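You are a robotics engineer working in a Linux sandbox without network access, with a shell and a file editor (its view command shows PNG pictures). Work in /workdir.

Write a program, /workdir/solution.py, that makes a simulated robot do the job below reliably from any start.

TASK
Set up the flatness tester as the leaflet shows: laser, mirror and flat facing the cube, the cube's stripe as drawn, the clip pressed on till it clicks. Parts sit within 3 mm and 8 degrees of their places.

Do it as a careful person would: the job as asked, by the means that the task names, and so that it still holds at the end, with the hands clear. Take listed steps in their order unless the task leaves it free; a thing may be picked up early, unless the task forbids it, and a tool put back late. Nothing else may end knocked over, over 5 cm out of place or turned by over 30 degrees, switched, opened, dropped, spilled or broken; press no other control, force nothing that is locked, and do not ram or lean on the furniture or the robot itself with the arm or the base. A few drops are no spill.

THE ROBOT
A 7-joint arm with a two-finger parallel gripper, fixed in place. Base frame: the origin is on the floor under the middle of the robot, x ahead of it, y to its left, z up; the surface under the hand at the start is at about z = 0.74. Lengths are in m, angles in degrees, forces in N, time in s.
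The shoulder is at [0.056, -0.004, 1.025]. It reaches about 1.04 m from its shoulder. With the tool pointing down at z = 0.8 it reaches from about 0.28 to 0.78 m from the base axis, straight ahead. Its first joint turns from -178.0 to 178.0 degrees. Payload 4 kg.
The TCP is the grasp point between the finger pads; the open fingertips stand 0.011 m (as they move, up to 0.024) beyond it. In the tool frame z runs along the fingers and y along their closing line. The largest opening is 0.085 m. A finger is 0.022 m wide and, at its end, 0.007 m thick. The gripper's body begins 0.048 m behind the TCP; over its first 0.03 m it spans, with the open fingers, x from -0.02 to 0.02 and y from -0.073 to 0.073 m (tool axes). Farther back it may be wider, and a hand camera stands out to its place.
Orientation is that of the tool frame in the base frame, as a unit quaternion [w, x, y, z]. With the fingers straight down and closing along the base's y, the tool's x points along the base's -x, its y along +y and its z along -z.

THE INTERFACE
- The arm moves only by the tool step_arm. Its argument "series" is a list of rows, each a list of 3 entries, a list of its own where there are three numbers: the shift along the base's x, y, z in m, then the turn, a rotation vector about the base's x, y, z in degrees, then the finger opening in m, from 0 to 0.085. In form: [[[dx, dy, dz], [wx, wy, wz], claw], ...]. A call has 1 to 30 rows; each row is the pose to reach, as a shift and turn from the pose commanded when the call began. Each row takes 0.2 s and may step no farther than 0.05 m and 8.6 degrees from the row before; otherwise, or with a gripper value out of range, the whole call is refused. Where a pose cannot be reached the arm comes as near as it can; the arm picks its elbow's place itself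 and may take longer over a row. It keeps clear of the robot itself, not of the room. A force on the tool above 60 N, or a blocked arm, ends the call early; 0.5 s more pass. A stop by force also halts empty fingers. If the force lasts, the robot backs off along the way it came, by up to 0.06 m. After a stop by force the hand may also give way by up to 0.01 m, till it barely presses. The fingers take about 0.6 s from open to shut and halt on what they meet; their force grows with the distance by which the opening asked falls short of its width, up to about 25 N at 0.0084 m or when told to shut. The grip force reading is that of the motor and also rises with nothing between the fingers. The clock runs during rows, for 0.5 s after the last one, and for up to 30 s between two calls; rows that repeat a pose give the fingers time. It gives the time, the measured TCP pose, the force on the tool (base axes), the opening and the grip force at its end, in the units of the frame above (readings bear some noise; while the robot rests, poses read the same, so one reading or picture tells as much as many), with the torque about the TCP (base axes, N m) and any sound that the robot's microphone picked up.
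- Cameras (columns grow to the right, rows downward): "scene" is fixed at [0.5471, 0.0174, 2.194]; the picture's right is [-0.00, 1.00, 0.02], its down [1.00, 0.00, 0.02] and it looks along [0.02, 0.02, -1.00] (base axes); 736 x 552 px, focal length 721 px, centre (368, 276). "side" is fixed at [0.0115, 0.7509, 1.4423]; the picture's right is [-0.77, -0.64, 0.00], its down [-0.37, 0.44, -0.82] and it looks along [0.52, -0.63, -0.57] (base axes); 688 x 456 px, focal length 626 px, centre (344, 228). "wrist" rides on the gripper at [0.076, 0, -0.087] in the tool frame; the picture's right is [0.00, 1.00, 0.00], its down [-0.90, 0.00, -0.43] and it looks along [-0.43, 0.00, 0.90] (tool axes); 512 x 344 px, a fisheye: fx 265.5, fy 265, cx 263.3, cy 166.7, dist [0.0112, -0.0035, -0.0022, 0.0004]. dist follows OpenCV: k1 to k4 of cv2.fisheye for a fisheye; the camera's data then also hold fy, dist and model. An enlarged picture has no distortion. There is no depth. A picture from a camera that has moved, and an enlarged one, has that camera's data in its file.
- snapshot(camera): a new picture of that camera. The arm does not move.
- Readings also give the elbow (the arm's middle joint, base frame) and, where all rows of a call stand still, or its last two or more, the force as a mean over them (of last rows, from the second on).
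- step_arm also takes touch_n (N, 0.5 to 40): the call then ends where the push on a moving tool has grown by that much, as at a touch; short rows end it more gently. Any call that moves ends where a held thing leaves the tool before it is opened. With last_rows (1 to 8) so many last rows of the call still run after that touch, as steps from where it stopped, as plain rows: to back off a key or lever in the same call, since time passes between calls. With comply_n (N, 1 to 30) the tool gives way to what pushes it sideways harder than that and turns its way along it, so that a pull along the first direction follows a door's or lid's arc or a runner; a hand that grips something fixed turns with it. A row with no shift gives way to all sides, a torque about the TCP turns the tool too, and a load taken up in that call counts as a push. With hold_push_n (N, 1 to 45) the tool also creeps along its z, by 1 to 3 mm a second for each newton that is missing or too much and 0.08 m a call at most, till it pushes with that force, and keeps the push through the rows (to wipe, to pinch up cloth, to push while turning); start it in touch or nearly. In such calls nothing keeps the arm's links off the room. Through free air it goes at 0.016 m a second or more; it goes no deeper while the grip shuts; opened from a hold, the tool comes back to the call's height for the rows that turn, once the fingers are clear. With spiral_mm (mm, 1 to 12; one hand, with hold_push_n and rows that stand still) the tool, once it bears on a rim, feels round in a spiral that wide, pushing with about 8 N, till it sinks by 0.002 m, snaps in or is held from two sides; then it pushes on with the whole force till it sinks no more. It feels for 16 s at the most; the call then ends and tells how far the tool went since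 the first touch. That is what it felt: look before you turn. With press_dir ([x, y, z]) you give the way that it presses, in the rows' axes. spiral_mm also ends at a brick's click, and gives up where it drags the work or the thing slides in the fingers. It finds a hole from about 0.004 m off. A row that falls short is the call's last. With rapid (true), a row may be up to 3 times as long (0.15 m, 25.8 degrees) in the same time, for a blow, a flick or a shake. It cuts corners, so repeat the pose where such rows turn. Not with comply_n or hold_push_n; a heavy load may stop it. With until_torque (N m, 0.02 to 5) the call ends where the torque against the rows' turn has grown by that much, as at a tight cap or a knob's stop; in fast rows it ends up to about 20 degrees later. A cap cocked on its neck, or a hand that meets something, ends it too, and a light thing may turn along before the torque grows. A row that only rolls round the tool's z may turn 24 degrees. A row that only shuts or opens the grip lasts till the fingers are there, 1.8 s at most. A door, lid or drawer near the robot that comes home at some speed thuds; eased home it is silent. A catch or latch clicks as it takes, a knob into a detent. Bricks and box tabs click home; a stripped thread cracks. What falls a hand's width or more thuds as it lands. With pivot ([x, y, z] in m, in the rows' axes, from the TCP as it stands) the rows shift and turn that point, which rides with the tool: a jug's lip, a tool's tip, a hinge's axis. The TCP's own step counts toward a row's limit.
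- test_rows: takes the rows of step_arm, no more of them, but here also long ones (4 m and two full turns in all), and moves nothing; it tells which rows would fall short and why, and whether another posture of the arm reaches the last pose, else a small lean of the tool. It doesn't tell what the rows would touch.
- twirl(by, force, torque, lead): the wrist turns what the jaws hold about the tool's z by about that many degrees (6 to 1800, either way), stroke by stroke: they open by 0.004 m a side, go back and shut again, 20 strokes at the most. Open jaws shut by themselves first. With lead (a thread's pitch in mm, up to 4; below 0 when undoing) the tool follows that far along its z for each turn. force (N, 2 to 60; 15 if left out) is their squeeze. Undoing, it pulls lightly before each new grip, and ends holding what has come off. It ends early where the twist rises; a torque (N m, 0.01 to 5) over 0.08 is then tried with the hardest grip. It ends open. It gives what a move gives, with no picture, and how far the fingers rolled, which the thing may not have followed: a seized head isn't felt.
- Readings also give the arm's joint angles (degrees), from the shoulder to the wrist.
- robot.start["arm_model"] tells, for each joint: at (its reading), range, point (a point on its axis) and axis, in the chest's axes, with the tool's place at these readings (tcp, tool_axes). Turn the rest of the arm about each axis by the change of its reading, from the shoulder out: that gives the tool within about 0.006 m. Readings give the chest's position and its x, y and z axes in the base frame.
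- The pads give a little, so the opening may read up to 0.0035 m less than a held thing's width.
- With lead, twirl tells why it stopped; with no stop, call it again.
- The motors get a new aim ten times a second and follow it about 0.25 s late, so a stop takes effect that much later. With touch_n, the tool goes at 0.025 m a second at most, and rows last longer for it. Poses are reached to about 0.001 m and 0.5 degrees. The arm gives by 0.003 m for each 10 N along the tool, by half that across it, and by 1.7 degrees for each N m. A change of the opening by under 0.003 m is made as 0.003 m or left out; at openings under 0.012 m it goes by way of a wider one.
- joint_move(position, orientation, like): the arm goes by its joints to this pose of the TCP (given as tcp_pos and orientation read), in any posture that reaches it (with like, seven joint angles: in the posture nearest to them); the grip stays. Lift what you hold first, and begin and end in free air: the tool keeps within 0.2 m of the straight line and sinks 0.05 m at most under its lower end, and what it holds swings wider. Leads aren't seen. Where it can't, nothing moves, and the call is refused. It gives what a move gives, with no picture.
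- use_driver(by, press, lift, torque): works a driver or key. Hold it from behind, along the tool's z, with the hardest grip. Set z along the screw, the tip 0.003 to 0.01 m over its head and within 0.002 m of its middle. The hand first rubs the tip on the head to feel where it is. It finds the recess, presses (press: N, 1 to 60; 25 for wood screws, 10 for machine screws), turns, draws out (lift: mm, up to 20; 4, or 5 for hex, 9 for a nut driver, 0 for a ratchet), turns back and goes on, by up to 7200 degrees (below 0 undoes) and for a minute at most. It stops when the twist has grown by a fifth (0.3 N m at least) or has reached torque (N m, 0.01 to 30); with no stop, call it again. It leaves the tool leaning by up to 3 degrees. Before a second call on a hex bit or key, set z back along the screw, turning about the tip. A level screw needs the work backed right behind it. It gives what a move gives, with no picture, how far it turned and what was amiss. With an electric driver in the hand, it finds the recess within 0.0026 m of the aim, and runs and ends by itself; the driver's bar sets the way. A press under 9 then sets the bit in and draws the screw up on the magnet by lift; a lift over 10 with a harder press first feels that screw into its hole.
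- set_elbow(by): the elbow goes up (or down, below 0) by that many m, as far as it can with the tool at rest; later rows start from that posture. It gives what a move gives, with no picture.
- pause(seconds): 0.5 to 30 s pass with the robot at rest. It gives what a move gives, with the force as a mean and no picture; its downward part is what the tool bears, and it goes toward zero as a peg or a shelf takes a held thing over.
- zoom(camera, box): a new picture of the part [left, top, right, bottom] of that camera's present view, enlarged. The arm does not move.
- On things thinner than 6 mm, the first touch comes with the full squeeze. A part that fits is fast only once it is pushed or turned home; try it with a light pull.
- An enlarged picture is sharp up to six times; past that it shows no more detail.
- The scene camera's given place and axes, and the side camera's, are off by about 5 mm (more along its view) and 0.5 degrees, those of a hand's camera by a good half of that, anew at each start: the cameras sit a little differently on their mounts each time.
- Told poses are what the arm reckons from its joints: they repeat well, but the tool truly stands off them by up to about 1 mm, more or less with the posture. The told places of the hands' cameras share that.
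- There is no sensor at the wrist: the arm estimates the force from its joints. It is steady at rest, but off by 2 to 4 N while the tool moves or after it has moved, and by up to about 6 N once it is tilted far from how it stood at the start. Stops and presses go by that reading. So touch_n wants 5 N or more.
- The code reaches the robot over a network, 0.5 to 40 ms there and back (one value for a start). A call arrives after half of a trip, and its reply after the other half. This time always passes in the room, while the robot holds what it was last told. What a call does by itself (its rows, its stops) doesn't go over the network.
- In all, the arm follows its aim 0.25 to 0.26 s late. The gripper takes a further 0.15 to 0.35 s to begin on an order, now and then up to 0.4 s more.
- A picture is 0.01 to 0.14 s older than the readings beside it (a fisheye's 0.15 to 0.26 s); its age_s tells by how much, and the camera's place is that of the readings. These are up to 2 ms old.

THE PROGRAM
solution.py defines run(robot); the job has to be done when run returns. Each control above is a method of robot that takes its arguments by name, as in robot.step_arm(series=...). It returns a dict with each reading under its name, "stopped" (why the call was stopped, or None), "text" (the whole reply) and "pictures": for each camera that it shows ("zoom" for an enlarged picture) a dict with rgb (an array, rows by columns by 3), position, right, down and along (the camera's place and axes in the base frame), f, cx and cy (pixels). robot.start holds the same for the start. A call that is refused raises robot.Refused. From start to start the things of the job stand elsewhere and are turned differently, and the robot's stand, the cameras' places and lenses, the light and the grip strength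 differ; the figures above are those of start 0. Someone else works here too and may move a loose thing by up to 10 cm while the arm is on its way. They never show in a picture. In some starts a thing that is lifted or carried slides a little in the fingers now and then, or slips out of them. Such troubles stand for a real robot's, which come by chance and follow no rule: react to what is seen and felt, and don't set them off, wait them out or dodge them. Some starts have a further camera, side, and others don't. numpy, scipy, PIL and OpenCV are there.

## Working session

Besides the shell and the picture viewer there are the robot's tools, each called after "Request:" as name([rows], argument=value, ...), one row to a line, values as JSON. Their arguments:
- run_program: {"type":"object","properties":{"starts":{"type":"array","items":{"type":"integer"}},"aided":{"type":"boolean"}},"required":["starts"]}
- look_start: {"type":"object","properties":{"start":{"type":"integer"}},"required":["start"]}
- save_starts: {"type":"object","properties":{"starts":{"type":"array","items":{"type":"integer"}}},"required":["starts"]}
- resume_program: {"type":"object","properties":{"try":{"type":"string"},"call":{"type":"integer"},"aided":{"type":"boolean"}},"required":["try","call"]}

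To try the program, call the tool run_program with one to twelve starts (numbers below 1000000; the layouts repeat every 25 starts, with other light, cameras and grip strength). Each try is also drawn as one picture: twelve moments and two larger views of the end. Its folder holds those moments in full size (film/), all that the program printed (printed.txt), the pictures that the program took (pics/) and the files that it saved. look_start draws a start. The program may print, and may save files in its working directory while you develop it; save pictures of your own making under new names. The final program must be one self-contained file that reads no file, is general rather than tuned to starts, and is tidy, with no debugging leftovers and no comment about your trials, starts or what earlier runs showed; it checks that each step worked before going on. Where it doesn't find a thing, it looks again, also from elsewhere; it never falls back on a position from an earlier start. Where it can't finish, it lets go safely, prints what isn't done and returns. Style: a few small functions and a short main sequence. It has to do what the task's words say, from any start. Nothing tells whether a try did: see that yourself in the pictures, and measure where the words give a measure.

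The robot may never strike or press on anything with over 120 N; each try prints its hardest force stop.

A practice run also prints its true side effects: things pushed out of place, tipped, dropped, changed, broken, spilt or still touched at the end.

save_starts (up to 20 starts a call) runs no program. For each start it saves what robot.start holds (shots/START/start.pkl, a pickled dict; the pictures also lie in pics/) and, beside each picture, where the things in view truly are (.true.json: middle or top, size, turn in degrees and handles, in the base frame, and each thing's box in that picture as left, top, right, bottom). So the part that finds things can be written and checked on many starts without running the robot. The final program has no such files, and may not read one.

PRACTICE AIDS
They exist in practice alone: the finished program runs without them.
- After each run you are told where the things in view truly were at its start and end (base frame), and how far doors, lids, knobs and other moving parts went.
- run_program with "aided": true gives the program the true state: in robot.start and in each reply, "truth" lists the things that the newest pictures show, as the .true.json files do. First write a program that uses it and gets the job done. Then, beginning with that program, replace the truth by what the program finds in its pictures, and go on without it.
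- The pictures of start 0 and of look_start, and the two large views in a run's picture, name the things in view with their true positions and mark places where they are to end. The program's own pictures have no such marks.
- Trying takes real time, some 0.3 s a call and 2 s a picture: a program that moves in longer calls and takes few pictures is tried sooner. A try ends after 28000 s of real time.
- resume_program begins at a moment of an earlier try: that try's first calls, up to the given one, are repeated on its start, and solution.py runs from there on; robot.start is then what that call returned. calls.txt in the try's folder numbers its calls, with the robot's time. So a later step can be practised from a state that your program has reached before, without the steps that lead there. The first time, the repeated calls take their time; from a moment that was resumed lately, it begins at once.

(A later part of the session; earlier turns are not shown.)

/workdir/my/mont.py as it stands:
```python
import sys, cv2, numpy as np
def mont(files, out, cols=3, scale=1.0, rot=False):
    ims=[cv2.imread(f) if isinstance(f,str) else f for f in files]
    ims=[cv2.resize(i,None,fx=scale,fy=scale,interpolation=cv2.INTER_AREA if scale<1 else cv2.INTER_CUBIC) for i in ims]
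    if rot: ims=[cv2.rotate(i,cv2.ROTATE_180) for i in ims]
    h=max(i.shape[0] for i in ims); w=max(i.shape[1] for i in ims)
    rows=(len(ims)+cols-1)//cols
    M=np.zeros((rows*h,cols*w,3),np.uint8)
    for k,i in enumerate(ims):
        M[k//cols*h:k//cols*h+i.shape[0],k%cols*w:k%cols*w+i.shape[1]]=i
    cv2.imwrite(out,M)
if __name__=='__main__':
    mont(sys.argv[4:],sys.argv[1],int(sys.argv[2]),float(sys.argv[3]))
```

```bash
cd /workdir; cat src/c_plan.py src/d_motion.py
```

```text
# ---------------------------------------------------------------- the hand and the room it needs

SHOULDER = np.array([.06, 0, 1.025])
UPPER_ARM, FOREARM, HAND_LENGTH = .4208, .3143, .3096
CAMERA = np.array([.076, 0, -.087])
HAND_BODY = [box((-40, 40), (-44, 44), (-190, -76)), box((-45, 45), (-45, 45), (-330, -190)),
             box((60, 92), (-15, 15), (-118, -79)), box((90, 103), (-15, 15), (-118, -88)),
             box((40, 88), (-50, 50), (-170, -118)), box((-61, -37), (-26, 26), (-135, -74))]
FINGERS_DOWN = np.diag([-1., 1, -1, 1])
PUSH, RUN_UP = .04, .014                             # how far a stroke pushes a part, and goes at most to meet it
MARGIN = .005                                        # between an open finger and the part


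def tool_pose(position, heading, pitch=0., roll=0.):
    return frame(position, (0, 0, heading)) @ frame(turn=(0, pitch, 0)) @ frame(turn=(roll, 0, 0)) @ FINGERS_DOWN


def tool_angles(pose):
    """Heading, pitch and roll of a tool pose."""
    return Rotation.from_matrix((pose @ FINGERS_DOWN)[:3, :3]).as_euler('ZYX', degrees=True)


def bearing(point):
    return np.degrees(np.arctan2(point[1] - SHOULDER[1], point[0] - SHOULDER[0]))


def tip_length(width):
    """How far the fingertips stand beyond the TCP at this opening."""
    return np.sqrt(.0575 ** 2 - (width / 2 - .0057) ** 2) - .033


def finger_boxes(width, opening):
    """The room that the fingers take between two openings, and the palm, in the tool frame (mm)."""
    inner, outer, tip = 500 * width, 500 * opening, 1000 * tip_length(width)
    finger = [box((-11, 11), (inner, outer + 8), (tip - 12, tip)),
              box((-11, 11), (inner, outer + 13), (tip - 38, tip - 10)),
              box((-20, 20), (inner, outer + 33), (-78, 1000 * tip_length(opening) - 35))]
    return [b for link in finger for b in mirrored(link, 1)] + [box((-20, 20), (-66, 66), (-95, -48))]


def hand_points(width, opening):
    """Points all over the hand's surface, closest together at the fingertips."""
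    points = []
    for corners in finger_boxes(width, opening) + HAND_BODY:
        low, high = corners.min(0), corners.max(0)
        step = 4.5 if high[2] > 0 else 9 if high[2] > -40 else 15
        grid = box(*(np.linspace(a, b, int(np.ceil((b - a) / step)) + 1) for a, b in zip(low, high)))
        points.append(grid[((grid == low) | (grid == high)).any(1)])
    return np.vstack(points) / 1000


def posture(tools):
    """For tool poses, with the elbow up: the wrist's distance from the shoulder, its bend and its roll."""
    x, z = tools[..., :3, 0], tools[..., :3, 2]
    arm = tools[..., :3, 3] - HAND_LENGTH * z - SHOULDER
    reach, ahead = norm(arm, axis=-1), unit(arm)
    slant = np.arccos(np.clip((reach ** 2 + FOREARM ** 2 - UPPER_ARM ** 2) / (2 * reach * FOREARM), -1, 1))[..., None]
    forearm = np.cos(slant) * ahead - np.sin(slant) * unit(UP - ahead[..., 2:] * ahead)
    bend = np.degrees(np.arccos(np.clip(dot(forearm, z), -1, 1)))
    return reach, bend, np.degrees(np.arctan2(dot(np.cross(x, forearm), z), dot(x, forearm)))


def drawn_in(tool):
    """The tool pose, moved toward the base if the arm can't stretch so far."""
    arm = tool[:3, 3] - HAND_LENGTH * tool[:3, 2] - SHOULDER
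    excess = norm(arm[:2]) - np.sqrt(max(.729 ** 2 - arm[2] ** 2, 0))
    return nudged(tool, -unit(arm * (1, 1, 0)) * max(excess, 0))


def in_range(tools):
    reach, bend, roll = posture(tools)
    return np.all((reach < .733) & (bend < 116) & (abs(roll) < 174))


def strain(tools):
    """How awkward tool poses are for the arm; infinite where it can't take them."""
    reach, bend, roll = posture(tools)
    cost = (np.maximum(reach - .70, 0) / .015 + np.maximum(abs(roll) - 140, 0) / 15
            + np.maximum(35 - bend, 0) / 10 + np.maximum(bend - 105, 0) / 5)
    return np.where((reach < .729) & (reach > .27) & (bend > 15) & (bend < 114) & (abs(roll) < 168), cost, np.inf)


def effort(tools):
    """How awkward tool poses are to grip or let go in, and to rise from."""
    usable = (tools[:, 2, 2] < -.53) & (abs(tools[:, 2, 1]) < .6)
    costs = np.full(len(tools), np.inf)
    costs[usable] = (lean(tools[usable]) / 28) ** 2 + strain(tools[usable]) + strain(raised(tools[usable], .04)) / 2
    return costs


class Ground:
    """A map of how high things stand on the bench."""
    ORIGIN, CELL, SIZE = np.array([.1, -.8]), .002, (550, 800)
    PLACES = ORIGIN + CELL * np.indices(SIZE).transpose(1, 2, 0)

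    def __init__(self, heights):
        self.heights, self.widened = heights, {}

    @classmethod
    def cells(cls, points):
        return np.clip(np.rint((points[..., :2] - cls.ORIGIN) / cls.CELL).astype(int), 0, np.array(cls.SIZE) - 1)

    @classmethod
    def disc(cls, radius):
        return cv2.getStructuringElement(cv2.MORPH_ELLIPSE, (2 * round(radius / cls.CELL) + 1,) * 2)

    def depth(self, points, margin):
        """How far each point must rise to be above all that stands within `margin` of it."""
        if margin not in self.widened:
            self.widened[margin] = cv2.dilate(self.heights, self.disc(margin))
        cells = self.cells(points)
        return self.widened[margin][cells[..., 0], cells[..., 1]] - points[..., 2]

    def overlap(self, points, margin):
        return self.depth(points, margin).max(-1)

    def openness(self, level):
        """A map of how well a part at this level could be gripped: away from all that is higher, and in easy reach."""
        room = ndimage.distance_transform_edt(self.heights < level + .005) * self.CELL
        radius = norm(self.PLACES, axis=2)
        return np.minimum(room, .09) - abs(radius - .5) / 5 - np.maximum(radius - .8, 0)


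# ---------------------------------------------------------------- grasps

def grasps_across(part, axis):
    """Tool poses, in the part's frame, that close along one of its axes, and a cost for each."""
    shape, closing = part.shape, np.eye(3)[axis]
    width, sides = (shape.high - shape.low)[axis], []
    for face in (shape.low[axis] + .0003, shape.high[axis] - .0003):
        grid = box(*([face] if k == axis else np.arange(shape.low[k] + .0007, shape.high[k], .0015) for k in range(3)))
        sides.append(grid[shape.contains(grid)] - shape.middle)
    tips = box(np.arange(-40, 41, 4), [0], np.arange(-16, 20, 2)) / 1000
    poses, costs, across = [], [], np.eye(4)
    across[:3, :3] = np.roll(np.eye(3), axis - 1, 0)
    for angle in range(0, 360, 5):
        tool = frame(shape.middle, closing * angle) @ across
        faces = [side @ tool[:3, :3] for side in sides]
        under = [(abs(f[:, 0] - tips[:, :1]) < .0105) & (f[:, 2] < tips[:, 2:] - .001) & (f[:, 2] > tips[:, 2:] - .037)
                 for f in faces]
        area = 2.25 * np.minimum(under[0].sum(1), under[1].sum(1))
        off_centre = abs(under[0] @ faces[0][:, 0]) / np.maximum(under[0].sum(1), 1)
        behind = tips[:, 2] - carry(inv(tool), shape.corners)[:, 2].min()
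        for k in np.flatnonzero((area > 15) & (behind < .045)):
            grasp = tool @ frame(tips[k] - UP * tip_length(width))
            poses += [grasp, grasp @ np.diag([-1., -1, 1, 1])]
            costs += [150 / area[k] + off_centre[k] / .015 + abs(tips[k, 0]) / .03 + part.grip_cost[axis]] * 2
    return poses, costs


class Grasps:
    """All the ways to grip a part."""

    def __init__(self, part):
        found = [grasps_across(part, axis) for axis in range(3)]
        self.poses, self.costs = np.array(sum((f[0] for f in found), [])), np.array(sum((f[1] for f in found), []))
        self.axes = np.repeat(range(3), [len(f[0]) for f in found])
        self.widths = part.shape.high - part.shape.low
        self.points = [hand_points(width, min(width + 2 * MARGIN, .085)) for width in self.widths]

    def room_cost(self, k, pose, ground):
        return crowding(ground, carry(pose @ self.poses[k], self.points[self.axes[k]]))

    def best(self, poses, ground, tool, beat=np.inf, among=True):
        """The cheapest grasp that suits these poses of the part, coming from this tool pose: its cost and index."""
        turning = .3 * (1 - self.poses[:, :3, 0] @ (inv(poses[0]) @ tool)[:3, 0])
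        costs, best = self.costs + turning + sum(effort(pose @ self.poses) for pose in poses), (beat, None)
        costs = np.where(among, costs, np.inf)
        for k in np.argsort(costs):
            cost = costs[k]
            if cost >= best[0]:
                break
            for pose in poses:
                cost += self.room_cost(k, pose, ground) if cost < best[0] else 0
            best = min(best, (cost, k), key=lambda choice: choice[0])
        return best

    def shun(self, k):
        """Makes a grasp that failed, and those much like it, dearer."""
        self.costs += 1.5 * (dot(self.poses[:, :3, :3], self.poses[k, :3, :3]).sum(1) > 2.9)


def crowding(ground, points):
    """How tight the room is for the hand; infinite where it would touch something."""
    if ground.overlap(points, .002) > -.002:
        return np.inf
    upper = points[points[:, 2] > TABLE + .05]
    return .7 * (ground.overlap(points, .006) > -.004) + .5 * (ground.overlap(upper, .016) > -.012)


def push_ways(part, bare):
    """The directions in which a part can slide to more room and no farther off, each with the room that it gains."""
    body, centre = carry(part.pose, part.shape.points), part.centre()
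    openness = bare.openness(body[:, 2].min())
    for way in ring((0, 0, 0), 1, n=16):
        end = centre + way * PUSH
        gain = openness[tuple(Ground.cells(end))] - openness[tuple(Ground.cells(centre))]
        free = bare.overlap(body + way * np.linspace(.01, PUSH, 4)[:, None, None], 0).max() < .003
        if free and gain > .002 and norm(end[:2]) < max(norm(centre[:2]), .8):
            yield way, gain


def push_leans(centre):
    """Tool poses with the shut fingertips at the origin, for pushing a thing at this point; the easiest first."""
    leans = np.array([tool_pose((0, 0, 0), heading, pitch) @ frame(-UP * tip_length(0)) @ spin(twist)
                      for pitch in (0, 15, 30, 37, 44, 51) for heading in range(0, 360, 15 if pitch else 360)
                      for twist in range(0, 360, 30)])
    costs = effort(frame(centre) @ leans)
    return [(costs[k], leans[k]) for k in np.argsort(costs)[:np.isfinite(costs).sum()]]


def plan_push(part, ground, bare):
    """How the shut fingertips can push or drag a part to where there is more room: the tool's first pose and the
    direction. They should meet it squarely, low and in line with its middle. `bare` is the ground without the part."""
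    hand, centre, body = hand_points(0, 0), part.centre(), carry(part.pose, part.shape.corners) - part.centre()
    spots = centre + box(*[np.arange(-.048, .05, .004)] * 2, [0])
    ways, best = list(push_ways(part, bare)), (np.inf, None)
    for ease, tool in push_leans(centre):
        if not ways or ease + min(-100 * gain for _, gain in ways) > best[0]:
            break
        points, fingers = carry(tool, hand), carry(tool, hand[hand[:, 2] > -.02])
        starts = spots + UP * (ground.overlap(points + spots[:, None], .002) + .003)[:, None]
        for way, gain in ways:
            moved, aside = fingers + starts[:, None] + way * RUN_UP, np.cross(UP, way)
            hits = np.all([ground.depth(moved + aside * off, 0) > .002 for off in (-.005, .005)], 0)
            hits &= bare.depth(moved, 0) < 0
            met = np.einsum('ij,ijk->ik', hits, moved - centre) / np.maximum(hits.sum(1), 1)[:, None]
            tipping = (met[:, 2] - body[:, 2].min()) / (body @ way).max()
            costs = 20 / (hits.sum(1) + 1e-9) + tipping ** 2 + (met @ aside / .004) ** 2 - 100 * gain
            for k in np.argsort(costs)[:min(12, (hits.sum(1) > 2).sum())]:
                path = starts[k] + way * np.linspace(0, PUSH + RUN_UP / 2, 6)[:, None]
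                ends = np.array([nudged(tool, path[0]), nudged(tool, path[-1])])
                cost = costs[k] + effort(ends).max()
                if cost < best[0]:
                    cost += 2 * crowding(bare, np.vstack(points + path[:, None]))
                    best = min(best, (cost, (ends[0], way)), key=lambda choice: choice[0])
    return best[1]


# ---------------------------------------------------------------- the arm

def work_frame(scene):
    """The work frame in the base frame. The work lies where the fixed camera is aimed."""
    eye, along = np.array(scene['position']), np.array(scene['along'])
    return nudged(np.eye(4), turn=UP * bearing(eye + along * (TABLE - eye[2]) / along[2]), about=SHOULDER)


class Arm:
    """The robot's moves and pictures, in terms of poses."""

    def __init__(self, robot):
        self.robot, self.opening, self.clicked = robot, .085, False
        self.to_base, self.lens = work_frame(robot.start['pictures']['scene']), robot.start['pictures']['wrist']
        self.read(robot.start)
        self.mount = inv(self.to_base @ self.pose) @ camera_pose(self.lens)

    def read(self, reply):
        self.reply = reply
        self.clicked |= bool(re.search('heard.*(snap|click)', reply['text']))
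        w, x, y, z = reply['orientation']
        turn = Rotation.from_quat([x, y, z, w]).as_rotvec(degrees=True)
        self.pose = self.aim = inv(self.to_base) @ frame(reply['tcp_pos'], turn)
        return reply

    def follow(self, poses, **options):
        """One call through these poses; gives why it was stopped, if it was."""
        rows = [[*((self.to_base[:3, :3] @ v).tolist() for v in gap(self.aim, pose)), self.opening] for pose in poses]
        stopped = self.read(self.robot.step_arm(series=rows, **options))['stopped']
        shift, turn = gap(self.pose, poses[-1])
        if not stopped and norm(self.reply['force']) > 8:
            self.aim = poses[-1]
        elif not stopped and norm(shift) < .003 and norm(turn) < 1.5:
            self.aim = nudged(self.pose, .7 * shift, .7 * turn)     # the arm rests a little off its aim
        return stopped

    def slide(self, goal, step=.02, **options):
        """A short straight move."""
        shift, turn = gap(self.aim, goal)
        n = int(min(max(norm(shift) / step, norm(turn) / 6) + 1, 29))
        return self.follow([nudged(self.aim, shift * k / n, turn * k / n) for k in range(1, n + 1)] + [goal], **options)

    def grip(self, opening):
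        self.opening = float(np.clip(opening, 0, .085))
        self.follow([self.aim] * 2)
        return self.reply['grip_width']

    def leg(self, start, goal, roll):
        """Rows from one pose to another that turn the way the wrist, now at `roll`, can go."""
        a, b = tool_angles(start), tool_angles(goal)
        expected = posture(goal)[2] - roll + bearing(goal[:3, 3]) - bearing(start[:3, 3])
        turn = np.r_[expected + wrap(b[0] - a[0] - expected), b[1:] - a[1:]]
        shift = goal[:3, 3] - start[:3, 3]
        n = int(max(norm(shift) / .042, norm(turn) / 7.5)) + 1
        return [tool_pose(start[:3, 3] + shift * k / n, *(a + turn * k / n)) for k in range(1, n + 1)]

    def route(self, goal, ground, points, radius, upright, lowest):
        """Up, across at the `lowest` height or above, and down, turning no farther out than `radius`, if so asked
        with the fingers straight down. Gives a cost and the rows."""
        def midway(pose):
            out = (pose[:3, 3] - SHOULDER) * (1, 1, 0)
            pose = tool_pose(pose[:3, 3], tool_angles(pose)[0]) if upright else pose
            return nudged(pose, -unit(out) * max(norm(out) - radius, 0))

        def rows(height):
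            corners = self.pose, midway(self.pose), midway(goal), goal
            stops = [self.pose, *(drawn_in(raised(pose, height - pose[2, 3])) for pose in corners), goal]
            rolls = [self.reply['joint angles'][6]] * 3 + [posture(stop)[2] for stop in stops[3:]]
            legs = [self.leg(a, b, roll) for a, b, roll in zip(stops, stops[1:], rolls) if norm(a - b) > 1e-4]
            return sum(legs, []) or [goal]

        level = np.array(rows(TABLE))
        swept = carry(level, points)
        rise = np.maximum(ground.overlap(swept, .016), TABLE + .035 - swept[..., 2].min(1))
        height = max(max(level[:, 2, 3] + rise) + .012, lowest)
        path = rows(height)
        reach, bend, _ = posture(np.array(path))
        out_of_range = 2 * (reach.max() > .732) + 2 * (bend.max() > 116)
        straight = max(50 - bend.min(), 0) / 100 + max(20 - bend.min(), 0) / 20           # a straight wrist may flip
        return height + .002 * len(path) + out_of_range + straight, path

    def travel(self, goal, ground, points):
        """Goes to a pose, keeping these points of the hand and its load clear of the ground."""
        low, high = sorted((self.pose[2, 3], goal[2, 3]))
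        ways = itertools.product((1, .64, .56, .48), (False, True), (low, high) if high > low + .05 else [low])
        path = min((self.route(goal, ground, points, *way) for way in ways), key=lambda route: route[0])[1]
        while path:
            leg, path = path[:29], path[29:]
            stopped = self.follow(leg + leg[-1:] * (not path))
            shift, turn = gap(self.pose, leg[-1])
            if stopped or norm(shift) > .004 or norm(turn) > 2.5:
                raise Trouble(stopped or 'the arm fell short')

    def twisted(self, limit=45):
        joints = self.reply['joint angles']
        return abs(joints[2]) > limit or joints[5] < 0

    def untwist(self, goals):
        """Goes by the joints to one of these poses in free air, in the posture that the planning takes for granted."""
        for goal in self.to_base @ np.array(goals):
            x, y, z, w = Rotation.from_matrix(goal[:3, :3]).as_quat()
            like = [float(bearing(goal[:3, 3])), 10, 0, 90, 0, 50, float(posture(goal)[2])]
            with suppress(self.robot.Refused):
                self.read(self.robot.joint_move(position=goal[:3, 3].tolist(), orientation=[w, x, y, z], like=like))
            if not self.twisted():
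                return

    def fingers(self):
        width = self.reply['grip_width']
        return Shape(finger_boxes(width + .002, width), step=50), self.pose

    def view(self, picture):
        return View(picture, self.pose @ self.mount, [self.fingers()])

    def snapshot(self):
        return self.view(self.robot.snapshot(camera='wrist')['pictures']['wrist'])

    def zoom(self, points):
        """An enlarged picture of the hand camera that takes in these points."""
        pixels = View(self.lens, self.pose @ self.mount).project(points)
        size = np.array(self.lens['rgb'].shape[1::-1])
        half = np.clip(np.ptp(pixels, axis=0).max() / 2 + 3, 43, 150)
        middle = np.clip((pixels.min(0) + pixels.max(0)) / 2, half, size - half)
        reply = self.robot.zoom(camera='wrist', box=np.r_[middle - half, middle + half].tolist())
        return self.view(reply['pictures']['zoom'])
```

```bash
cd /workdir; cat src/e_bench.py; sed -n 80,200p src/f_survey.py
```

```text
# ---------------------------------------------------------------- the bench

class Bench:
    """What is known of the things on the bench."""

    def __init__(self):
        self.board, self.block = Part('board', BOARD), Part('slotted block', BLOCK, sides=(UP,))
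        self.parts = leaflet_steps(self.board)
        self.clutter = np.full(Ground.SIZE, TABLE + .07, np.float32)
        self.table_top = np.zeros(Ground.SIZE, np.uint8)

    def things(self, *but):
        return [(p.shape, p.pose) for p in (self.board, self.block, *self.parts) if p.pose is not None and p not in but]

    def heights(self, *but):
        solids = [carry(pose, solid) for shape, pose in self.things(*but) for solid in shape.solids]
        if self.board.pose is not None:
            solids += [carry(self.board.pose, ring(pin + UP * 24, 3, n=6) / 1000) for pin in PINS]
        heights = np.full(Ground.SIZE, TABLE, np.float32)
        for solid in sorted(solids, key=lambda solid: solid[:, 2].max()):
            footprint = cv2.convexHull(Ground.cells(solid)[:, ::-1].astype(np.int32))
            cv2.fillConvexPoly(heights, footprint, max(solid[:, 2].max(), TABLE))
        return heights

    def ground(self, *but):
        return Ground(np.maximum(self.heights(*but), self.clutter))

    def map_clutter(self, edges):
        """Takes the edges that the known things don't account for, filled in, as the rest of what stands here."""
        known = self.heights()
        beside = cv2.dilate(known, Ground.disc(.014))
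        for operation, radius in ((cv2.MORPH_CLOSE, .035), (cv2.MORPH_OPEN, .004)):
            own = (beside > TABLE + .001) & (edges < beside + .025)
            in_midair = (known > TABLE + .001) & (edges > known + .06)
            rest = np.where(own | in_midair, np.float32(TABLE), edges)
            edges = cv2.morphologyEx(rest, operation, Ground.disc(radius))
        self.clutter = edges

    def map_table(self):
        """Notes where there surely is table: under the things, and between them."""
        covered = np.argwhere(self.heights() > TABLE + .001)
        cv2.fillConvexPoly(self.table_top, cv2.convexHull(covered[:, ::-1].astype(np.int32)), 1)

    def floor(self, point):
        """The height of the table, the board or the block under a point."""
        low = np.array([[*point[:2], TABLE + .008]])
        return max([TABLE + thing.shape.high[2] for thing in (self.board, self.block)
                    if thing.pose is not None and thing.shape.contains(carry(inv(thing.pose), low))[0]], default=TABLE)

    def vacant(self, part, pose):
        """Whether a part could lie so without being sunk in the table or in something else."""
        points = carry(pose, part.shape.inside)
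        taken = [shape.contains(carry(inv(at), points)) for shape, at in self.things(part)]
        return np.any([points[:, 2] < TABLE, *taken], 0).mean() < .33

    def free_spots(self, part, near):
        """Poses on an open piece of the table, in easy reach, where a part can be gripped afresh."""
        merit = self.ground(part).openness(TABLE) - norm(Ground.PLACES - near[:2], axis=2) / 30
        merit[(self.table_top == 0) | (norm(Ground.PLACES, axis=2) < .39)] = -1
        x, y = Ground.PLACES[np.unravel_index(merit.argmax(), merit.shape)]
        return [part.shape.resting(up, yaw, (x, y, TABLE)) for up in part.sides for yaw in range(0, 360, 20)]

    def shift(self, part, pose):
        """Gives a part a new pose; what is fitted to it goes along."""
        for rider in self.parts:
            if rider.fitted and rider.host is part:
                self.shift(rider, pose @ inv(part.pose) @ rider.pose)
        part.pose = pose


def station(radius, azimuth, pitch):
    """A tool pose from which the camera looks down on the bench."""
    pose = tool_pose((0, 0, 0), 180 + azimuth, pitch)
    return nudged(pose, carry(spin(azimuth), np.array([radius, 0, TABLE + .4])) - carry(pose, CAMERA))


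STATIONS = [station(radius, azimuth, pitch) for radius, pitch, azimuths in (
    (.44, 20, (30, 0, -30)), (.56, 25, (-39, -13, 13, 39)), (.66, 35, (46, 23, 0, -23, -46)),
    (.77, 40, (-45, -27, -9, 9, 27, 45))) for azimuth in azimuths]
HOME = station(.58, 0, 15)


def viewpoint(point, distance, like, ground, hand):
    """A tool pose, turned much like the given one, that has the point in clear sight beyond the fingers."""
    aims = np.array([tool_pose(point, heading, pitch) for heading in range(0, 360, 10) for pitch in range(-40, 61, 10)])
    backs = np.array([0, .015, .03, .06, .12, .2])
    tools = np.vstack([aims @ frame((-.012, 0, -distance - back)) for back in backs])
    sights = unit(point - carry(tools, CAMERA[None])[:, 0])
    slant = np.degrees(np.arccos(-sights[:, 2]))
    turn = np.degrees(Rotation.from_matrix(tools[:, :3, :3] @ like[:3, :3].T).magnitude())
    blocked = ground.overlap(point - sights[:, None] * np.linspace(.06, .2, 8)[:, None], .016) > 0
    costs = (strain(tools) + turn / 30 + (np.maximum(abs(slant - 30) - 10, 0) / 12) ** 2 + 5 * blocked
             + np.repeat(backs, len(aims)) / .04)
    for k in np.argsort(costs)[:np.isfinite(costs).sum()]:
        if ground.overlap(carry(tools[k], hand), .016) < -.015:
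            return tools[k]
    raise Trouble('a place is out of sight')


def camera_error(sightings):
    """From (camera pose, board pose) pairs: the camera's correction that makes them agree, and the board's pose."""
    first = sightings[0][1]

    def unpack(x):
        return frame(x[:3] / 1000, x[3:6]), spin(x[6], x[7], x[8], TABLE + x[9] / 1000)

    def misfit(x):
        fix, board = unpack(x)
        off = [carry(camera @ fix @ inv(camera) @ seen, BOARD.corners) - carry(board, BOARD.corners)
               for camera, seen in sightings]
        return np.r_[1000 * np.ravel(off), x[:3] / 4, x[3:6], 4 * x[9]]

    start = np.r_[np.zeros(6), np.degrees(np.arctan2(first[1, 0], first[0, 0])), first[:2, 3], 0]
    return unpack(least_squares(misfit, start, loss='soft_l1').x)
            shown &= ~shape.hides(carry(inv(at), around), carry(inv(at), view.eye))
        rated += [(norm(point - view.eye) / shown.mean() ** 2, view)] if shown.mean() > .5 else []
    return [view for _, view in sorted(rated, key=lambda r: r[0])]


def support(views, part, pose, others):
    """How well the best few views agree with a part's lying about so, and the pose fitted to them."""
    shape = part.shape
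    best = best_views(views, carry(pose, shape.middle), shape.radius)[:4]
    if not best:
        return 0., pose
    pose = fit(best[0], shape, pose, LYING, others, shape.radius / 12)
    total = sum(agreement(view, shape, fit(view, shape, pose, LYING / 20, others, 0), others) for view in best)
    coloured = part.colour in [colour(best[0], shape, pose @ spin(turn), others) for turn in (0, 180)]
    return total / (len(best) + .3) + .25 * coloured, pose


def ranked(views, part, poses, others):
    rated = [support(views, part, pose, others) for pose in poses]
    return [pose for _, pose in sorted(rated, key=lambda found: -found[0])]


def hunt(views, shape, rests, places, span, possible=lambda pose: True):
    """Tries resting poses within `span` of each place; gives the best matches, two at a spot at the most."""
    matches, distinct = [], []
    for place in places:
        for view in best_views(views, place + UP * shape.middle[2], shape.radius + span / 2)[:1]:
            found = search(view, shape, [frame(place) @ rest for rest in rests], span)
            matches += [match for match in found[:8] if possible(match[1])]
    for _, pose in sorted(matches, key=lambda match: -match[0])[:400]:
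        if sum(norm(carry(pose, shape.middle) - carry(p, shape.middle)) < .02 for p in distinct) < 2:
            distinct.append(pose)
    return distinct


class Finder:
    """Looks for lost parts in a set of views, all over the bench or only round a point."""

    def __init__(self, views, bench, near=None):
        self.views, self.bench, self.matches = views, bench, {}
        if near is None:
            grid = box(np.arange(.25, 1, .07), np.arange(-.595, .6, .07), [0])
            self.grid = grid[(norm(grid, axis=1) > .28) & (norm(grid, axis=1) < 1.03)]
        else:
            self.grid = near * (1, 1, 0) + box(*[np.arange(-.105, .11, .07)] * 2, [0])

    def lying(self, part, up, lift):
        """Matches for the part with this axis up, `lift` above what is under it."""
        shape, floor, key = part.shape, self.bench.floor, (part.shape, tuple(up), lift)

        def borne(pose):
            return abs(carry(pose, shape.corners)[:, 2].min() - lift - floor(carry(pose, shape.middle))) < .006

        if key not in self.matches:
            cell = box((-.035, .035), (-.035, .035), [0])
            places = [point + UP * (z + lift) for point in self.grid for z in set(map(floor, point + cell))]
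            period = 180 if abs(up[2]) > .99 and 180 in part.turns else 360
            rests = [shape.resting(up, yaw) for yaw in range(0, period, 10)]
            self.matches[key] = hunt(self.views, shape, rests, places, .05, borne)
        return self.matches[key]

    def slotted(self, part):
        """The poses in which a plate may stand in the block, the likeliest first."""
        block = self.bench.block.pose
        if block is None or part.shape not in (FACED_PLATE, CLEAR_PLATE):
            return []
        slots = [block @ frame(slot) for slot in SLOTS if best_views(self.views, carry(block, slot), .03)]
        vacant = [slot for slot in slots if self.bench.vacant(part, slot)]
        return ranked(self.views, part, vacant, self.bench.things(part))

    def leads(self, part, sides, lift=0.):
        """Poses in which the part may lie with one of these axes up, the likeliest first."""
        ground, found = self.bench.ground(part), []
        for poses in (self.lying(part, up, lift) for up in sides):
            in_the_open = (pose for pose in poses if ground.overlap(carry(pose, part.shape.middle)[None], 0) < .065)
            found += itertools.islice((pose for pose in in_the_open if self.bench.vacant(part, pose)), 16)
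        return ranked(self.views, part, found, self.bench.things(part))[:4]
```

```bash
cd /workdir; sed -n 1,270p src/g_task.py
```

```text
# ---------------------------------------------------------------- finding things

# The tool's heading, pitch and distance for the looks at the board.
BOARD_LOOKS = (90, 20, .24), (90, 0, .12), (180, 30, .2), (180, 0, .12), (270, 0, .12), (270, 20, .24)
SAG = .025                                           # how far a carried part may slide down in the fingers


class Scout:
    """Finds and measures the things on the bench with the hand camera."""

    def __init__(self, robot):
        self.arm, self.bench = Arm(robot), Bench()
        self.held, self.in_hand, self.edges, self.surveys = None, None, None, 0

    def hand(self):
        width = self.arm.reply['grip_width']
        return hand_points(*sorted((width, self.arm.opening or width)))

    def travel(self, goal):
        points = self.hand()
        if self.held:
            load = carry(self.in_hand, self.held.shape.points[::4])
            points = np.vstack([points, load, *(load - SAG * tool[2, :3] for tool in (self.arm.pose, goal))])
        self.arm.travel(goal, self.bench.ground(), points)

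    def straighten(self):
        """Brings the arm back to its usual posture, well above the bench."""
        with suppress(Trouble):
            self.travel(HOME)
        self.arm.untwist([HOME, *STATIONS[3:7]])

    def go(self, goal):
        self.travel(goal)
        if self.arm.twisted(limit=100):
            self.straighten()
            self.travel(goal)

    def face(self, point, distance, like=None):
        like = tool_pose(point, tool_angles(self.arm.pose)[0]) if like is None else like
        self.go(viewpoint(point, distance, like, self.bench.ground(), self.hand()))

    def frame_up(self, shape, pose, margin):
        corners = carry(pose, shape.corners)
        return self.arm.zoom(np.vstack([corners + step for step in box(*[(-margin, margin)] * 3)]))

    def look(self, part, like=None, distance=.075, margin=.006):
        self.face(part.centre(), distance, like)
        return self.frame_up(part.shape, part.pose, margin)

    def look_around(self, point):
        views, point = [], np.r_[point[:2], TABLE + .02]
        for heading in (120, 180, 240):
            self.face(point, .17, tool_pose(point, bearing(point) + heading))
            views.append(self.arm.zoom(point + ring((0, 0, 0), .16)))
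        return Finder(views, self.bench, point)

    def locate(self, part, view, turns=range(-8, 9, 4), span=.008):
        """Measures a part that lies about where it is thought to; tells whether it is there."""
        shape, others = part.shape, self.bench.things(part)
        guesses = [nudged(part.pose, turn=UP * turn, about=shape.middle) for turn in turns]
        pose = measure(view, shape, guesses, span, LYING, others)
        if agreement(view, shape, pose, others) > .68:
            leaning = fit(view, shape, pose, LOOSE, others, .0015)
        else:
            leaning = measure_leaning(view, shape, pose, span, others)
        better = evidence(view, shape, leaning, others) > 1.15 * max(evidence(view, shape, pose, others), 0) + CLEARLY
        if better and (shape is not BLOCK or lean(leaning) < 2):
            pose = leaning
        score = agreement(view, shape, pose, others)
        there = believed(score, pose, part.pose, shape.middle) and self.bench.vacant(part, pose)
        if there:
            part.pose = pose
        return there

    def identify(self, part):
        """Looks from several sides: tells whether this part lies at its pose, and settles which way round."""
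        shape, others, twins = part.shape, self.bench.things(part), part.shape.twins()
        natural, across = bearing(part.centre()) + 135, np.degrees(np.arctan2(part.pose[1, 1], part.pose[0, 1]))
        heading = natural + wrap(4 * (across + 45 - natural)) / 4
        tally, best = 10. * (np.arange(len(twins)) == 0), 0
        if part.up is not None:
            tally += 300 * (part.pose @ twins)[:, 2, :3] @ part.up
        for n, turn in enumerate((0, 90, 180, -90)):
            view = self.look(part, tool_pose((0, 0, 0), heading + turn), margin=.012)
            there = self.locate(part, view) if n else self.locate(part, view, range(0, 360, 6), .014)
            if not there or not (n or self.match_colour(part, view)):
                return False
            rivals = part.pose @ inv(twins[best]) @ twins
            tally += [evidence(view, shape, fit(view, shape, rival, LYING / 10, others, 0), others) for rival in rivals]
            best = tally.argmax()
            part.pose, part.unsure = rivals[best], (tally > tally[best] - CLEARLY).sum() > 1
            if n and not part.unsure:
                break
        return True

    def confirm(self, part):
        """Tells whether a part lies about where it is thought to. A cube may have rolled over on the spot."""
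        return self.identify(part) if part.unsure or part.shape is CUBE else self.locate(part, self.look(part))

    def match_colour(self, part, view):
        """Tells whether the part has the colour it should, and turns its pose so that the colour is at its +x end."""
        for way in (part.pose, part.pose @ spin(180)):
            if part.colour in (None, colour(view, part.shape, way, self.bench.things(part))):
                part.pose = way
                return True
        return False

    def leads(self, part, overview):
        """Poses in which a lost part may lie, the likeliest first; looks for more only when asked for them."""
        sides = part.sides if part.up is None else [part.up]
        spotted = (overview.slotted(part) or overview.leads(part, sides)) if overview else []
        yield from spotted[:1]
        if spotted or part.last_seen is not None:
            point = carry(spotted[0], part.shape.middle) if part.last_seen is None else part.last_seen
            nearby = self.look_around(point)
            yield from nearby.slotted(part)
            yield from nearby.leads(part, sides)[:2]
            yield from spotted[1:]
            part.up = None
            if part.host and part.host.pose is not None and norm((part.goals()[0][:3, 3] - point)[:2]) < .06:
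                yield raised(part.goals()[0], part.depth / 3)
            yield from nearby.leads(part, part.sides)
            yield from nearby.leads(part, part.sides, .025)
        if overview:
            yield from overview.leads(part, part.sides)

    def find(self, part, overview):
        for pose in self.leads(part, overview):
            found = False
            try:
                part.pose = pose
                found = self.identify(part)
            finally:
                part.pose = part.pose if found else None
            if found:
                return
        raise Trouble(f'the {part.name} was not found')

    def sight_board(self, guesses, span, like=None, distance=.2):
        """Looks at the whole board; gives the camera's pose and the board's, or None if it isn't there."""
        board = self.bench.board
        view, others = self.look(board, like, distance), self.bench.things(board)
        searched = measure(view, BOARD, guesses, span, 2 * LOOSE, others)
        unmoved = fit(view, BOARD, board.pose, 2 * LOOSE, others, .007)
        pose = max(searched, unmoved, key=lambda rival: evidence(view, BOARD, rival, others))
        return (view.pose, pose) if agreement(view, BOARD, pose, others) > .68 else None

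    def board_is_there(self):
        pose = self.bench.board.pose
        if pose is None:
            return False
        aside = tool_pose((0, 0, 0), tool_angles(self.arm.pose)[0] + 90)
        sighting = self.sight_board([pose], .015) or self.sight_board([pose], .015, aside, .24)
        if sighting is None:
            return False
        return norm(carry(sighting[1], BOARD.corners) - carry(pose, BOARD.corners), axis=1).max() < .007

    def find_board(self, views):
        """Finds the board, and from several looks at it, how the camera really sits on the hand."""
        board, sightings = self.bench.board, []
        places = box((.45, .7), (-.25, 0, .25), [TABLE])
        found = hunt(views, BOARD, [spin(yaw) for yaw in range(0, 360, 5)], places, .14)
        self.bench.shift(board, ranked(views, board, found[:6], ())[0])
        for heading, pitch, distance in BOARD_LOOKS:
            guesses = [board.pose @ spin(turn + way) for turn in (-1.5, 0, 1.5) for way in (0, 180)]
            like = tool_pose((0, 0, 0), bearing(board.centre()) + heading, pitch)
            sighting = self.sight_board(guesses, .012 if sightings else .035, like, distance)
            if sighting:
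                sightings.append(sighting)
                self.bench.shift(board, levelled(sighting[1], BOARD.middle))
        if len(sightings) < 4:
            raise Trouble('the board was not found')
        fix, pose = camera_error(sightings)
        self.bench.shift(board, pose)
        self.arm.mount = self.arm.mount @ fix
        return [View(view.picture, view.pose @ fix, view.blinds) for view in views]

    def survey(self, board_known):
        """Takes pictures of the whole bench, each time from slightly other places."""
        views, aside = [], spin((0, 5, -5)[self.surveys % 3])
        self.surveys += 1
        for pose in STATIONS:
            self.go(aside @ pose)
            views.append(self.arm.snapshot())
        views = views if board_known else self.find_board(views)
        self.edges = edge_heights(views)
        self.bench.map_clutter(self.edges)
        return Finder(views, self.bench)

    def take_stock(self, near):
        """Checks the things near a point, or without one those on the whole bench, and finds those that are lost."""
        bench, board_known = self.bench, self.board_is_there()
        overview = None if board_known and near is not None else self.survey(board_known)
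        things = sorted((bench.block, *bench.parts), key=lambda part: SEARCH_ORDER.index(part.shape))
        for part in things:
            if part.pose is not None and (overview or norm((part.centre() - near)[:2]) < .11):
                if not self.confirm(part):
                    part.lose()
        for part in things:
            if part.pose is None:
                self.find(part, overview)
                if overview:
                    bench.map_clutter(self.edges)
        if not bench.table_top.any():
            bench.map_table()
        for part in bench.parts:
            part.check_place()


# ---------------------------------------------------------------- the job

HOVER = .028                                         # above the rim, where a part is lined up with its place
FIRM = 40                                            # the hardest push on the clip, in newtons


class Job(Scout):
    """Moves the parts to their places."""

    def __init__(self, robot):
        super().__init__(robot)
        self.grasp_sets, self.taken_from = {}, None

    def grasps(self, part):
        if part.shape not in self.grasp_sets:
            self.grasp_sets[part.shape] = Grasps(part)
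        return self.grasp_sets[part.shape]

    def plan(self, part):
        """The grasp to use, if any, the pose to take the part to, and whether that is its place or only a free spot."""
        grasps, ground = self.grasps(part), self.bench.ground(part)

        def direct(start, beat):
            choice = (beat, None, None)
            for goal in part.goals():
                cost, k = grasps.best([start, goal], ground, self.arm.pose, choice[0])
                choice = choice if k is None else (cost, k, goal)
            return choice

        best = (*direct(part.pose, np.inf), True)
        if best[0] > 8:
            for spot in self.bench.free_spots(part, part.centre()):
                rest = direct(spot, 14)[0] + 6 - 3 * spot[2, 2]
                cost, k = grasps.best([part.pose, spot], ground, self.arm.pose, best[0] - rest)
                best = best if k is None else (cost + rest, k, spot, False)
        return best[1:]

    def push(self, part):
        """Pushes a part that can't be gripped where it lies into the open."""
        arm, stroke = self.arm, plan_push(part, self.bench.ground(), self.bench.ground(part))
        if stroke is None:
            raise Trouble(f'there is no room to grip the {part.name}')
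        start, way = stroke
        arm.grip(0)
        self.go(raised(start, .04))
        if not arm.slide(start, step=.005, touch_n=8):
            arm.slide(nudged(start, way * (PUSH + RUN_UP / 2)), step=.005, touch_n=10)
            part.pose = nudged(part.pose, way * PUSH)
            arm.slide(nudged(arm.pose, -way * RUN_UP / 2))
        arm.slide(raised(arm.pose, .06), step=.015)
        arm.opening = .085
        part.lose()
        self.find(part, None)

    def take_hold(self, part, k):
        """Shuts the fingers on a part, which sets it level if it sits in its place; gives its pose in the hand."""
        def gripped():
            return levelled(part.pose, part.shape.middle) if part.fitted else part.pose
```

```bash
cd /workdir; sed -n 270,530p src/g_task.py
```

```text
        arm, grasps = self.arm, self.grasps(part)
        width, tool = grasps.widths[grasps.axes[k]], gripped() @ grasps.poses[k]
        opening = arm.opening = min(width + 2 * MARGIN, .085)
        lowest = carry(tool, grasps.points[grasps.axes[k]])[:, 2].min()
        self.go(raised(tool, carry(part.pose, part.shape.corners)[:, 2].max() + .008 - lowest))
        if not self.locate(part, self.frame_up(part.shape, part.pose, .006)):
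            raise Trouble(f'the {part.name} is not where it was')
        pose = gripped()
        tool = pose @ grasps.poses[k]
        arm.slide(raised(tool, arm.pose[2, 3] - tool[2, 3]))
        if arm.slide(tool, step=.005, touch_n=10):
            grasps.shun(k)
            raise Trouble(f'the fingers met something at the {part.name}')
        in_hand = inv(arm.pose) @ pose
        if not -.0045 < arm.grip(0) - width < .002:
            arm.grip(opening)
            grasps.shun(k)
            raise Trouble(f'the fingers missed the {part.name}')
        part.pose = pose
        return in_hand

    def let_go(self):
        self.arm.grip(self.arm.reply['grip_width'] + 2 * MARGIN + .001)
        self.arm.slide(raised(self.arm.aim, .024), step=.013)

    def pick(self, part, k):
        self.in_hand = self.take_hold(part, k)
        self.held, self.taken_from = part, part.pose
        part.lose()
        if self.arm.slide(raised(self.arm.aim, .02), step=.011):
            raise Trouble(f'the {part.name} did not come up')

    def tool_for(self, pose):
        """The tool pose that brings what is held to this pose."""
        tool = pose @ inv(self.in_hand)
        if not in_range(tool) or self.bench.ground().overlap(carry(tool, self.hand()), 0) > .001:
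            raise Trouble(f'the {self.held.name} has slid too far in the fingers')
        return tool

    def measure_held(self, view):
        """Measures how the part sits in the fingers; tells whether that worked."""
        shape, fingers = self.held.shape, view.blinds[0][0]
        view = View(view.picture, inv(self.arm.pose) @ view.pose, [(fingers, np.eye(4))])
        sight = unit(carry(self.in_hand, shape.middle) - view.eye)

        def best(turns, slack):
            guesses = [nudged(self.in_hand, sight * depth, Y * turn, shape.middle)
                       for turn in turns for depth in np.arange(-.003, .016, .003)]
            return measure(view, shape, guesses, (.002, .014), slack, normal=sight)

        slid, turned = best([0], SLIDING), best(range(-45, 46, 5), SWIVELLING)
        pose = turned if evidence(view, shape, turned) > evidence(view, shape, slid) + CLEARLY else slid
        seen = believed(agreement(view, shape, pose), pose, self.in_hand, shape.middle)
        if seen:
            self.in_hand = pose
        return seen

    def line_up(self, goal):
        """Holds the part over its place, measures both, and gives the place anew."""
        part, host = self.held, self.held.host
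        on_host = inv(host.pose) @ goal
        self.go(raised(goal, part.depth + HOVER) @ inv(self.in_hand))
        around = carry(goal, box((-.03, .03), (-.03, .03), [0]))
        view = self.arm.zoom(np.vstack([carry(self.arm.pose @ self.in_hand, 1.2 * part.shape.corners), around]))
        if not self.measure_held(view):
            raise Trouble(f'the {part.name} is not in the hand as it was')
        others = [*self.bench.things(host), (part.shape, self.arm.pose @ self.in_hand)]
        if host.shape is BOARD:
            slack = np.r_[.003, .003, .0005, .03, .03, .3]
            pose = measure(view, BOARD_CLOSE, [host.pose], .006, slack, others, focus=(goal[:3, 3], .045))
            score = agreement(view, BOARD_CLOSE, pose, others) * (evidence(view, BOARD, pose, others) > -8)
        else:
            pose = measure(view, host.shape, [host.pose], .006, LYING / 3, others)
            score = agreement(view, host.shape, pose, others)
        if not believed(score, pose, host.pose, on_host[:3, 3]):
            raise Trouble(f'the {host.name} is not where it was')
        self.bench.shift(host, levelled(pose, about=on_host[:3, 3]))
        return host.pose @ on_host

    def insert(self, goal):
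        """Lowers the part into its place. If it meets the rim, aims nearer or farther along the line of sight."""
        arm, part = self.arm, self.held
        for nearer in (0, .0012, -.0012, .0024, -.0024):
            goal = self.line_up(goal)
            tool = self.tool_for(nudged(goal, nearer * np.cross(UP, arm.pose[:3, 1])))
            if arm.slide(raised(tool, part.depth + .004)):
                raise Trouble(f'the {part.name} did not get to its place')
            if 'left the tool' in (arm.slide(raised(tool, -.0015), step=.002, touch_n=8) or ''):
                raise Trouble(f'the {part.name} slipped out')
            if arm.pose[2, 3] - tool[2, 3] < max(.003, part.depth / 4):
                return self.release(goal)
            arm.slide(raised(arm.pose, part.depth), step=.008)
        raise Trouble(f'the {part.name} will not go in')

    def set_down(self, spot):
        self.go(raised(spot, .025) @ inv(self.in_hand))
        self.measure_held(self.frame_up(self.held.shape, self.arm.pose @ self.in_hand, .01))
        self.lower(spot, self.tool_for(spot))

    def lower(self, spot, tool):
        self.go(raised(tool, .02))
        self.arm.slide(raised(tool, -.002), step=.003, touch_n=8)
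        self.release(spot)

    def put_down(self):
        """Lays what is held on a free spot, in whichever way suits the grip."""
        spots, ground = np.array(self.bench.free_spots(self.held, self.arm.pose[:3, 3])), self.bench.ground()
        self.measure_held(self.frame_up(self.held.shape, self.arm.pose @ self.in_hand, .01))
        tools = spots @ inv(self.in_hand)
        costs = effort(tools) + [crowding(ground, points) for points in carry(tools, self.hand())]
        costs += 3 - 3 * spots[:, 2, 2] + .3 * (1 - tools[:, :3, 0] @ self.arm.pose[:3, 0])
        hanging = tool_pose(spots[0][:3, 3], 180) @ self.in_hand
        anyhow = raised(hanging, TABLE - carry(hanging, self.held.shape.corners)[:, 2].min())
        spot = spots[costs.argmin()] if np.isfinite(costs.min()) else anyhow
        self.lower(spot, spot @ inv(self.in_hand))

    def release(self, pose):
        part, self.held = self.held, None
        part.pose = self.taken_from
        self.bench.shift(part, pose)
        self.let_go()

    def inspect(self, part):
        if not (self.confirm(part) and part.check_place()):
            part.fitted = False
            raise Trouble(f'the {part.name} has left its place')

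    def install(self, part):
        """Takes a part to its place, by way of a free spot if need be, and sees that it sits there."""
        for _ in range(6):
            k, target, final = self.plan(part)
            if k is None:
                self.push(part)
                continue
            self.pick(part, k)
            (self.insert if final else self.set_down)(target)
            part.up = None
            if not self.confirm(part):
                raise Trouble(f'the {part.name} did not stay where it was put')
            if part.check_place(tilt=5):
                return
        raise Trouble(f'the {part.name} is not in its place')

    def roll(self, laser):
        """Measures how far the laser has rolled in its cradle."""
        self.inspect(laser)
        view, flat = self.frame_up(LASER, laser.pose, .006), levelled(laser.pose, LASER.middle)
        rolled = [nudged(flat, turn=flat[:3, 0] * roll, about=LASER.middle) for roll in range(-32, 33, 4)]
        laser.pose = measure(view, LASER, rolled, .004, LOOSE / 2, self.bench.things(laser))
        return lean(laser.pose)

    def level(self, laser):
        """The laser can roll in its cradle. A squeeze sets it level; left leaning slightly on a wall, it stays so."""
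        grasps = self.grasps(laser)
        deep = (grasps.axes == 1) & (carry(grasps.poses, UP[None] * tip_length(.024))[:, 0, 2] < .005)
        for side in (-1, 1) * 5:
            if self.roll(laser) < 4:
                return
            flat = levelled(laser.pose, LASER.middle)
            k = grasps.best([flat], self.bench.ground(laser), self.arm.pose, among=deep)[1]
            if k is None:
                break
            in_hand = self.take_hold(laser, k)
            self.arm.slide(laser.pose @ frame(Y * side * .0007, X * side * -1.5) @ inv(in_hand))
            self.let_go()
        if self.roll(laser) > 7:
            laser.fitted = False
            raise Trouble('the laser does not lie level')

    def press(self, clip):
        """Pushes the clip down with the shut fingertips till it clicks."""
        arm, ground = self.arm, self.bench.ground()
        arm.grip(0)
        top = carry(clip.pose, UP * clip.shape.high[2])
        tools = np.array([tool_pose(top, heading, pitch) @ frame((.01 * np.sign(pitch), 0, -tip_length(0)))
                          for heading in range(0, 360, 15) for pitch in range(-40, 41, 10)])
        room = [crowding(ground, points) for points in carry(raised(tools, .006), self.hand())]
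        costs = 2 * effort(tools) + room + .3 * (1 - tools[:, :3, 0] @ arm.pose[:3, 0])
        if np.isinf(costs.min()):
            raise Trouble('there is no room to press the clip')
        tool = tools[costs.argmin()]
        self.go(raised(tool, .012))
        arm.slide(raised(tool, -.003), step=.002, touch_n=6)
        for _ in range(14):
            if arm.clicked or norm(arm.reply['force']) > FIRM or arm.pose[2, 3] < tool[2, 3] - .008:
                break
            arm.slide(raised(arm.aim, -.003))
        arm.slide(raised(tool, .03), step=.01)
        arm.grip(.085)
        self.inspect(clip)
        if not arm.clicked:
            raise Trouble('the clip has not clicked home')

    def assemble(self):
        """Does the steps that are still to do, then looks each part over once more."""
        for part in self.bench.parts:
            locked_in = self.arm.clicked and part.shape in (LASER, CLIP)
            if not part.fitted and not locked_in:
                self.install(part)
            if part.shape is CLIP and not self.arm.clicked:
                self.press(part)
        self.level(next(part for part in self.bench.parts if part.shape is LASER))
        for part in self.bench.parts:
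            self.inspect(part)
        if not self.board_is_there():
            raise Trouble('the board is not where it was')

    def free_hand(self):
        """Gets the hand empty, open and clear, with the arm in its usual posture."""
        arm = self.arm
        for _ in range(2):
            arm.slide(raised(arm.pose, max(TABLE + .14 - arm.pose[2, 3], 0)), step=.015)
            if self.held and arm.grip(0) < .003:
                self.held.last_seen, self.held.up, self.held = arm.pose[:3, 3], None, None
        if arm.twisted():
            self.straighten()
        if self.held:
            self.put_down()
        arm.opening = .085

    def undone(self):
        parts = [f'{part.name} in its place' for part in self.bench.parts if not part.fitted]
        return parts + ['clip clicked'] * (not self.arm.clicked)

    def work(self):
        """Tells whether the job got done. After a trouble it looks again nearby, every third time all over."""
        trouble_at, failures = None, 0
        for _ in range(24):
            to_do, stocked = len(self.undone()), False
            try:
                self.free_hand()
                self.take_stock(trouble_at)
                stocked = True
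                self.assemble()
                return True
            except (Trouble, self.arm.robot.Refused) as trouble:
                print(f'Looking again: {trouble}')
                failures = 1 if len(self.undone()) < to_do else failures + 1
                trouble_at = self.arm.pose[:3, 3] if stocked and failures % 3 else None
        return False

    def draw_back(self):
        try:
            self.free_hand()
            self.go(HOME)
        except (Trouble, self.arm.robot.Refused) as trouble:
            print(f'Could not draw back: {trouble}')


def run(robot):
    job = Job(robot)
    done = job.work()
    job.draw_back()
    print('The flatness tester is set up.' if done else 'Not done: ' + ', '.join(job.undone() or ['the last check']))
```

```bash
cd /workdir; cat my/last.py; cat my/chk.py; grep -v '^ *$' runs/034_start81/log.txt | cut -c1-200 | grep -n -i -E 'trouble|looking|did not|left its' | head; wc -l runs/034_start81/log.txt; cat runs/034_start81/printed.txt | tail -20
```

```text
# last.py RUNPREFIX... : the last enlarged picture (the whole board) of each run
import sys,glob,cv2,numpy as np
sys.path.insert(0,'/workdir/my')
from mont import mont
ims=[]; SZ=1500//int(sys.argv[1])
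for pre in sys.argv[2:]:
    for d in sorted(glob.glob(f'/workdir/runs/{pre}*')):
        f=sorted(glob.glob(d+'/pics/*zoom*.png'),key=lambda s:int(s.split('/')[-1].split('_')[0]))[-1]
        im=cv2.imread(f); im=np.clip(255*(im/255.)**.75,0,255).astype(np.uint8); im=cv2.resize(im,(SZ,SZ),interpolation=cv2.INTER_AREA)
        cv2.putText(im,d.split('/')[-1],(4,18),0,.6,(0,0,255),2); ims.append(im)
mont(ims,'/workdir/my/m1.png',int(sys.argv[1]))
import re,sys,numpy as np
PL={'laser cradle':(-98,0,.772,0,180),'cube seat':(30,0,.769,0,180),'splitter cube':(30,0,.788,0,180),'laser':(-94.5,0,.788,0,360),
    'laser clip':(-98,0,.790,0,180),'gold flat':(30,70,.789,0,360),'green mirror':(108,0,.789,-90,360),'white screen':(30,-70,.789,0,180),'blue lens':(-33,0,.789,90,180)}
H=[(30,70,.773,0,180),(108,0,.773,-90,180),(30,-70,.773,0,180),(-33,0,.773,90,180)]
for line in sys.stdin:
    if not line.strip(): continue
    tag,rest=line.split(':',1)
    it=[(n.strip(),np.array([float(x),float(y),float(z)]),float(t)) for n,x,y,z,t in re.findall(r'([a-z ]+?) middle \[(\S+), (\S+), (\S+)\], turned (\S+)',rest)]
    _,b,bt=it[0]; a=np.radians(bt); R=np.array([[np.cos(a),-np.sin(a)],[np.sin(a),np.cos(a)]])
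    def err(p,t,g): return (np.linalg.norm(np.r_[p[:2]-b[:2]-R@np.array(g[:2])/1000,p[2]-g[2]])*1000, abs((t-bt-g[3]+g[4]/2)%g[4]-g[4]/2))
    E=[(n,*(err(p,t,PL[n]) if n in PL else min(err(p,t,g) for g in H))) for n,p,t in it if n in PL or n=='slotted holder']
    print(tag,len(E),'parts; worst mm %s %.1f'%max(E,key=lambda e:e[1])[:2],'; worst deg',max(E,key=lambda e:e[2])[::2])
168:[1194] PRINT Looking again: the cradle did not come up
544:[1956] PRINT Looking again: the laser has left its place
613 runs/034_start81/log.txt
Looking again: the cradle did not come up
Looking again: the laser has left its place
The flatness tester is set up.
```

```bash
cd /workdir; python3 my/last.py 4 034; ls -la my/m1.png
```

```text
-rw-r--r-- 1 agent agent 2259983 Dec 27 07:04 my/m1.png
```

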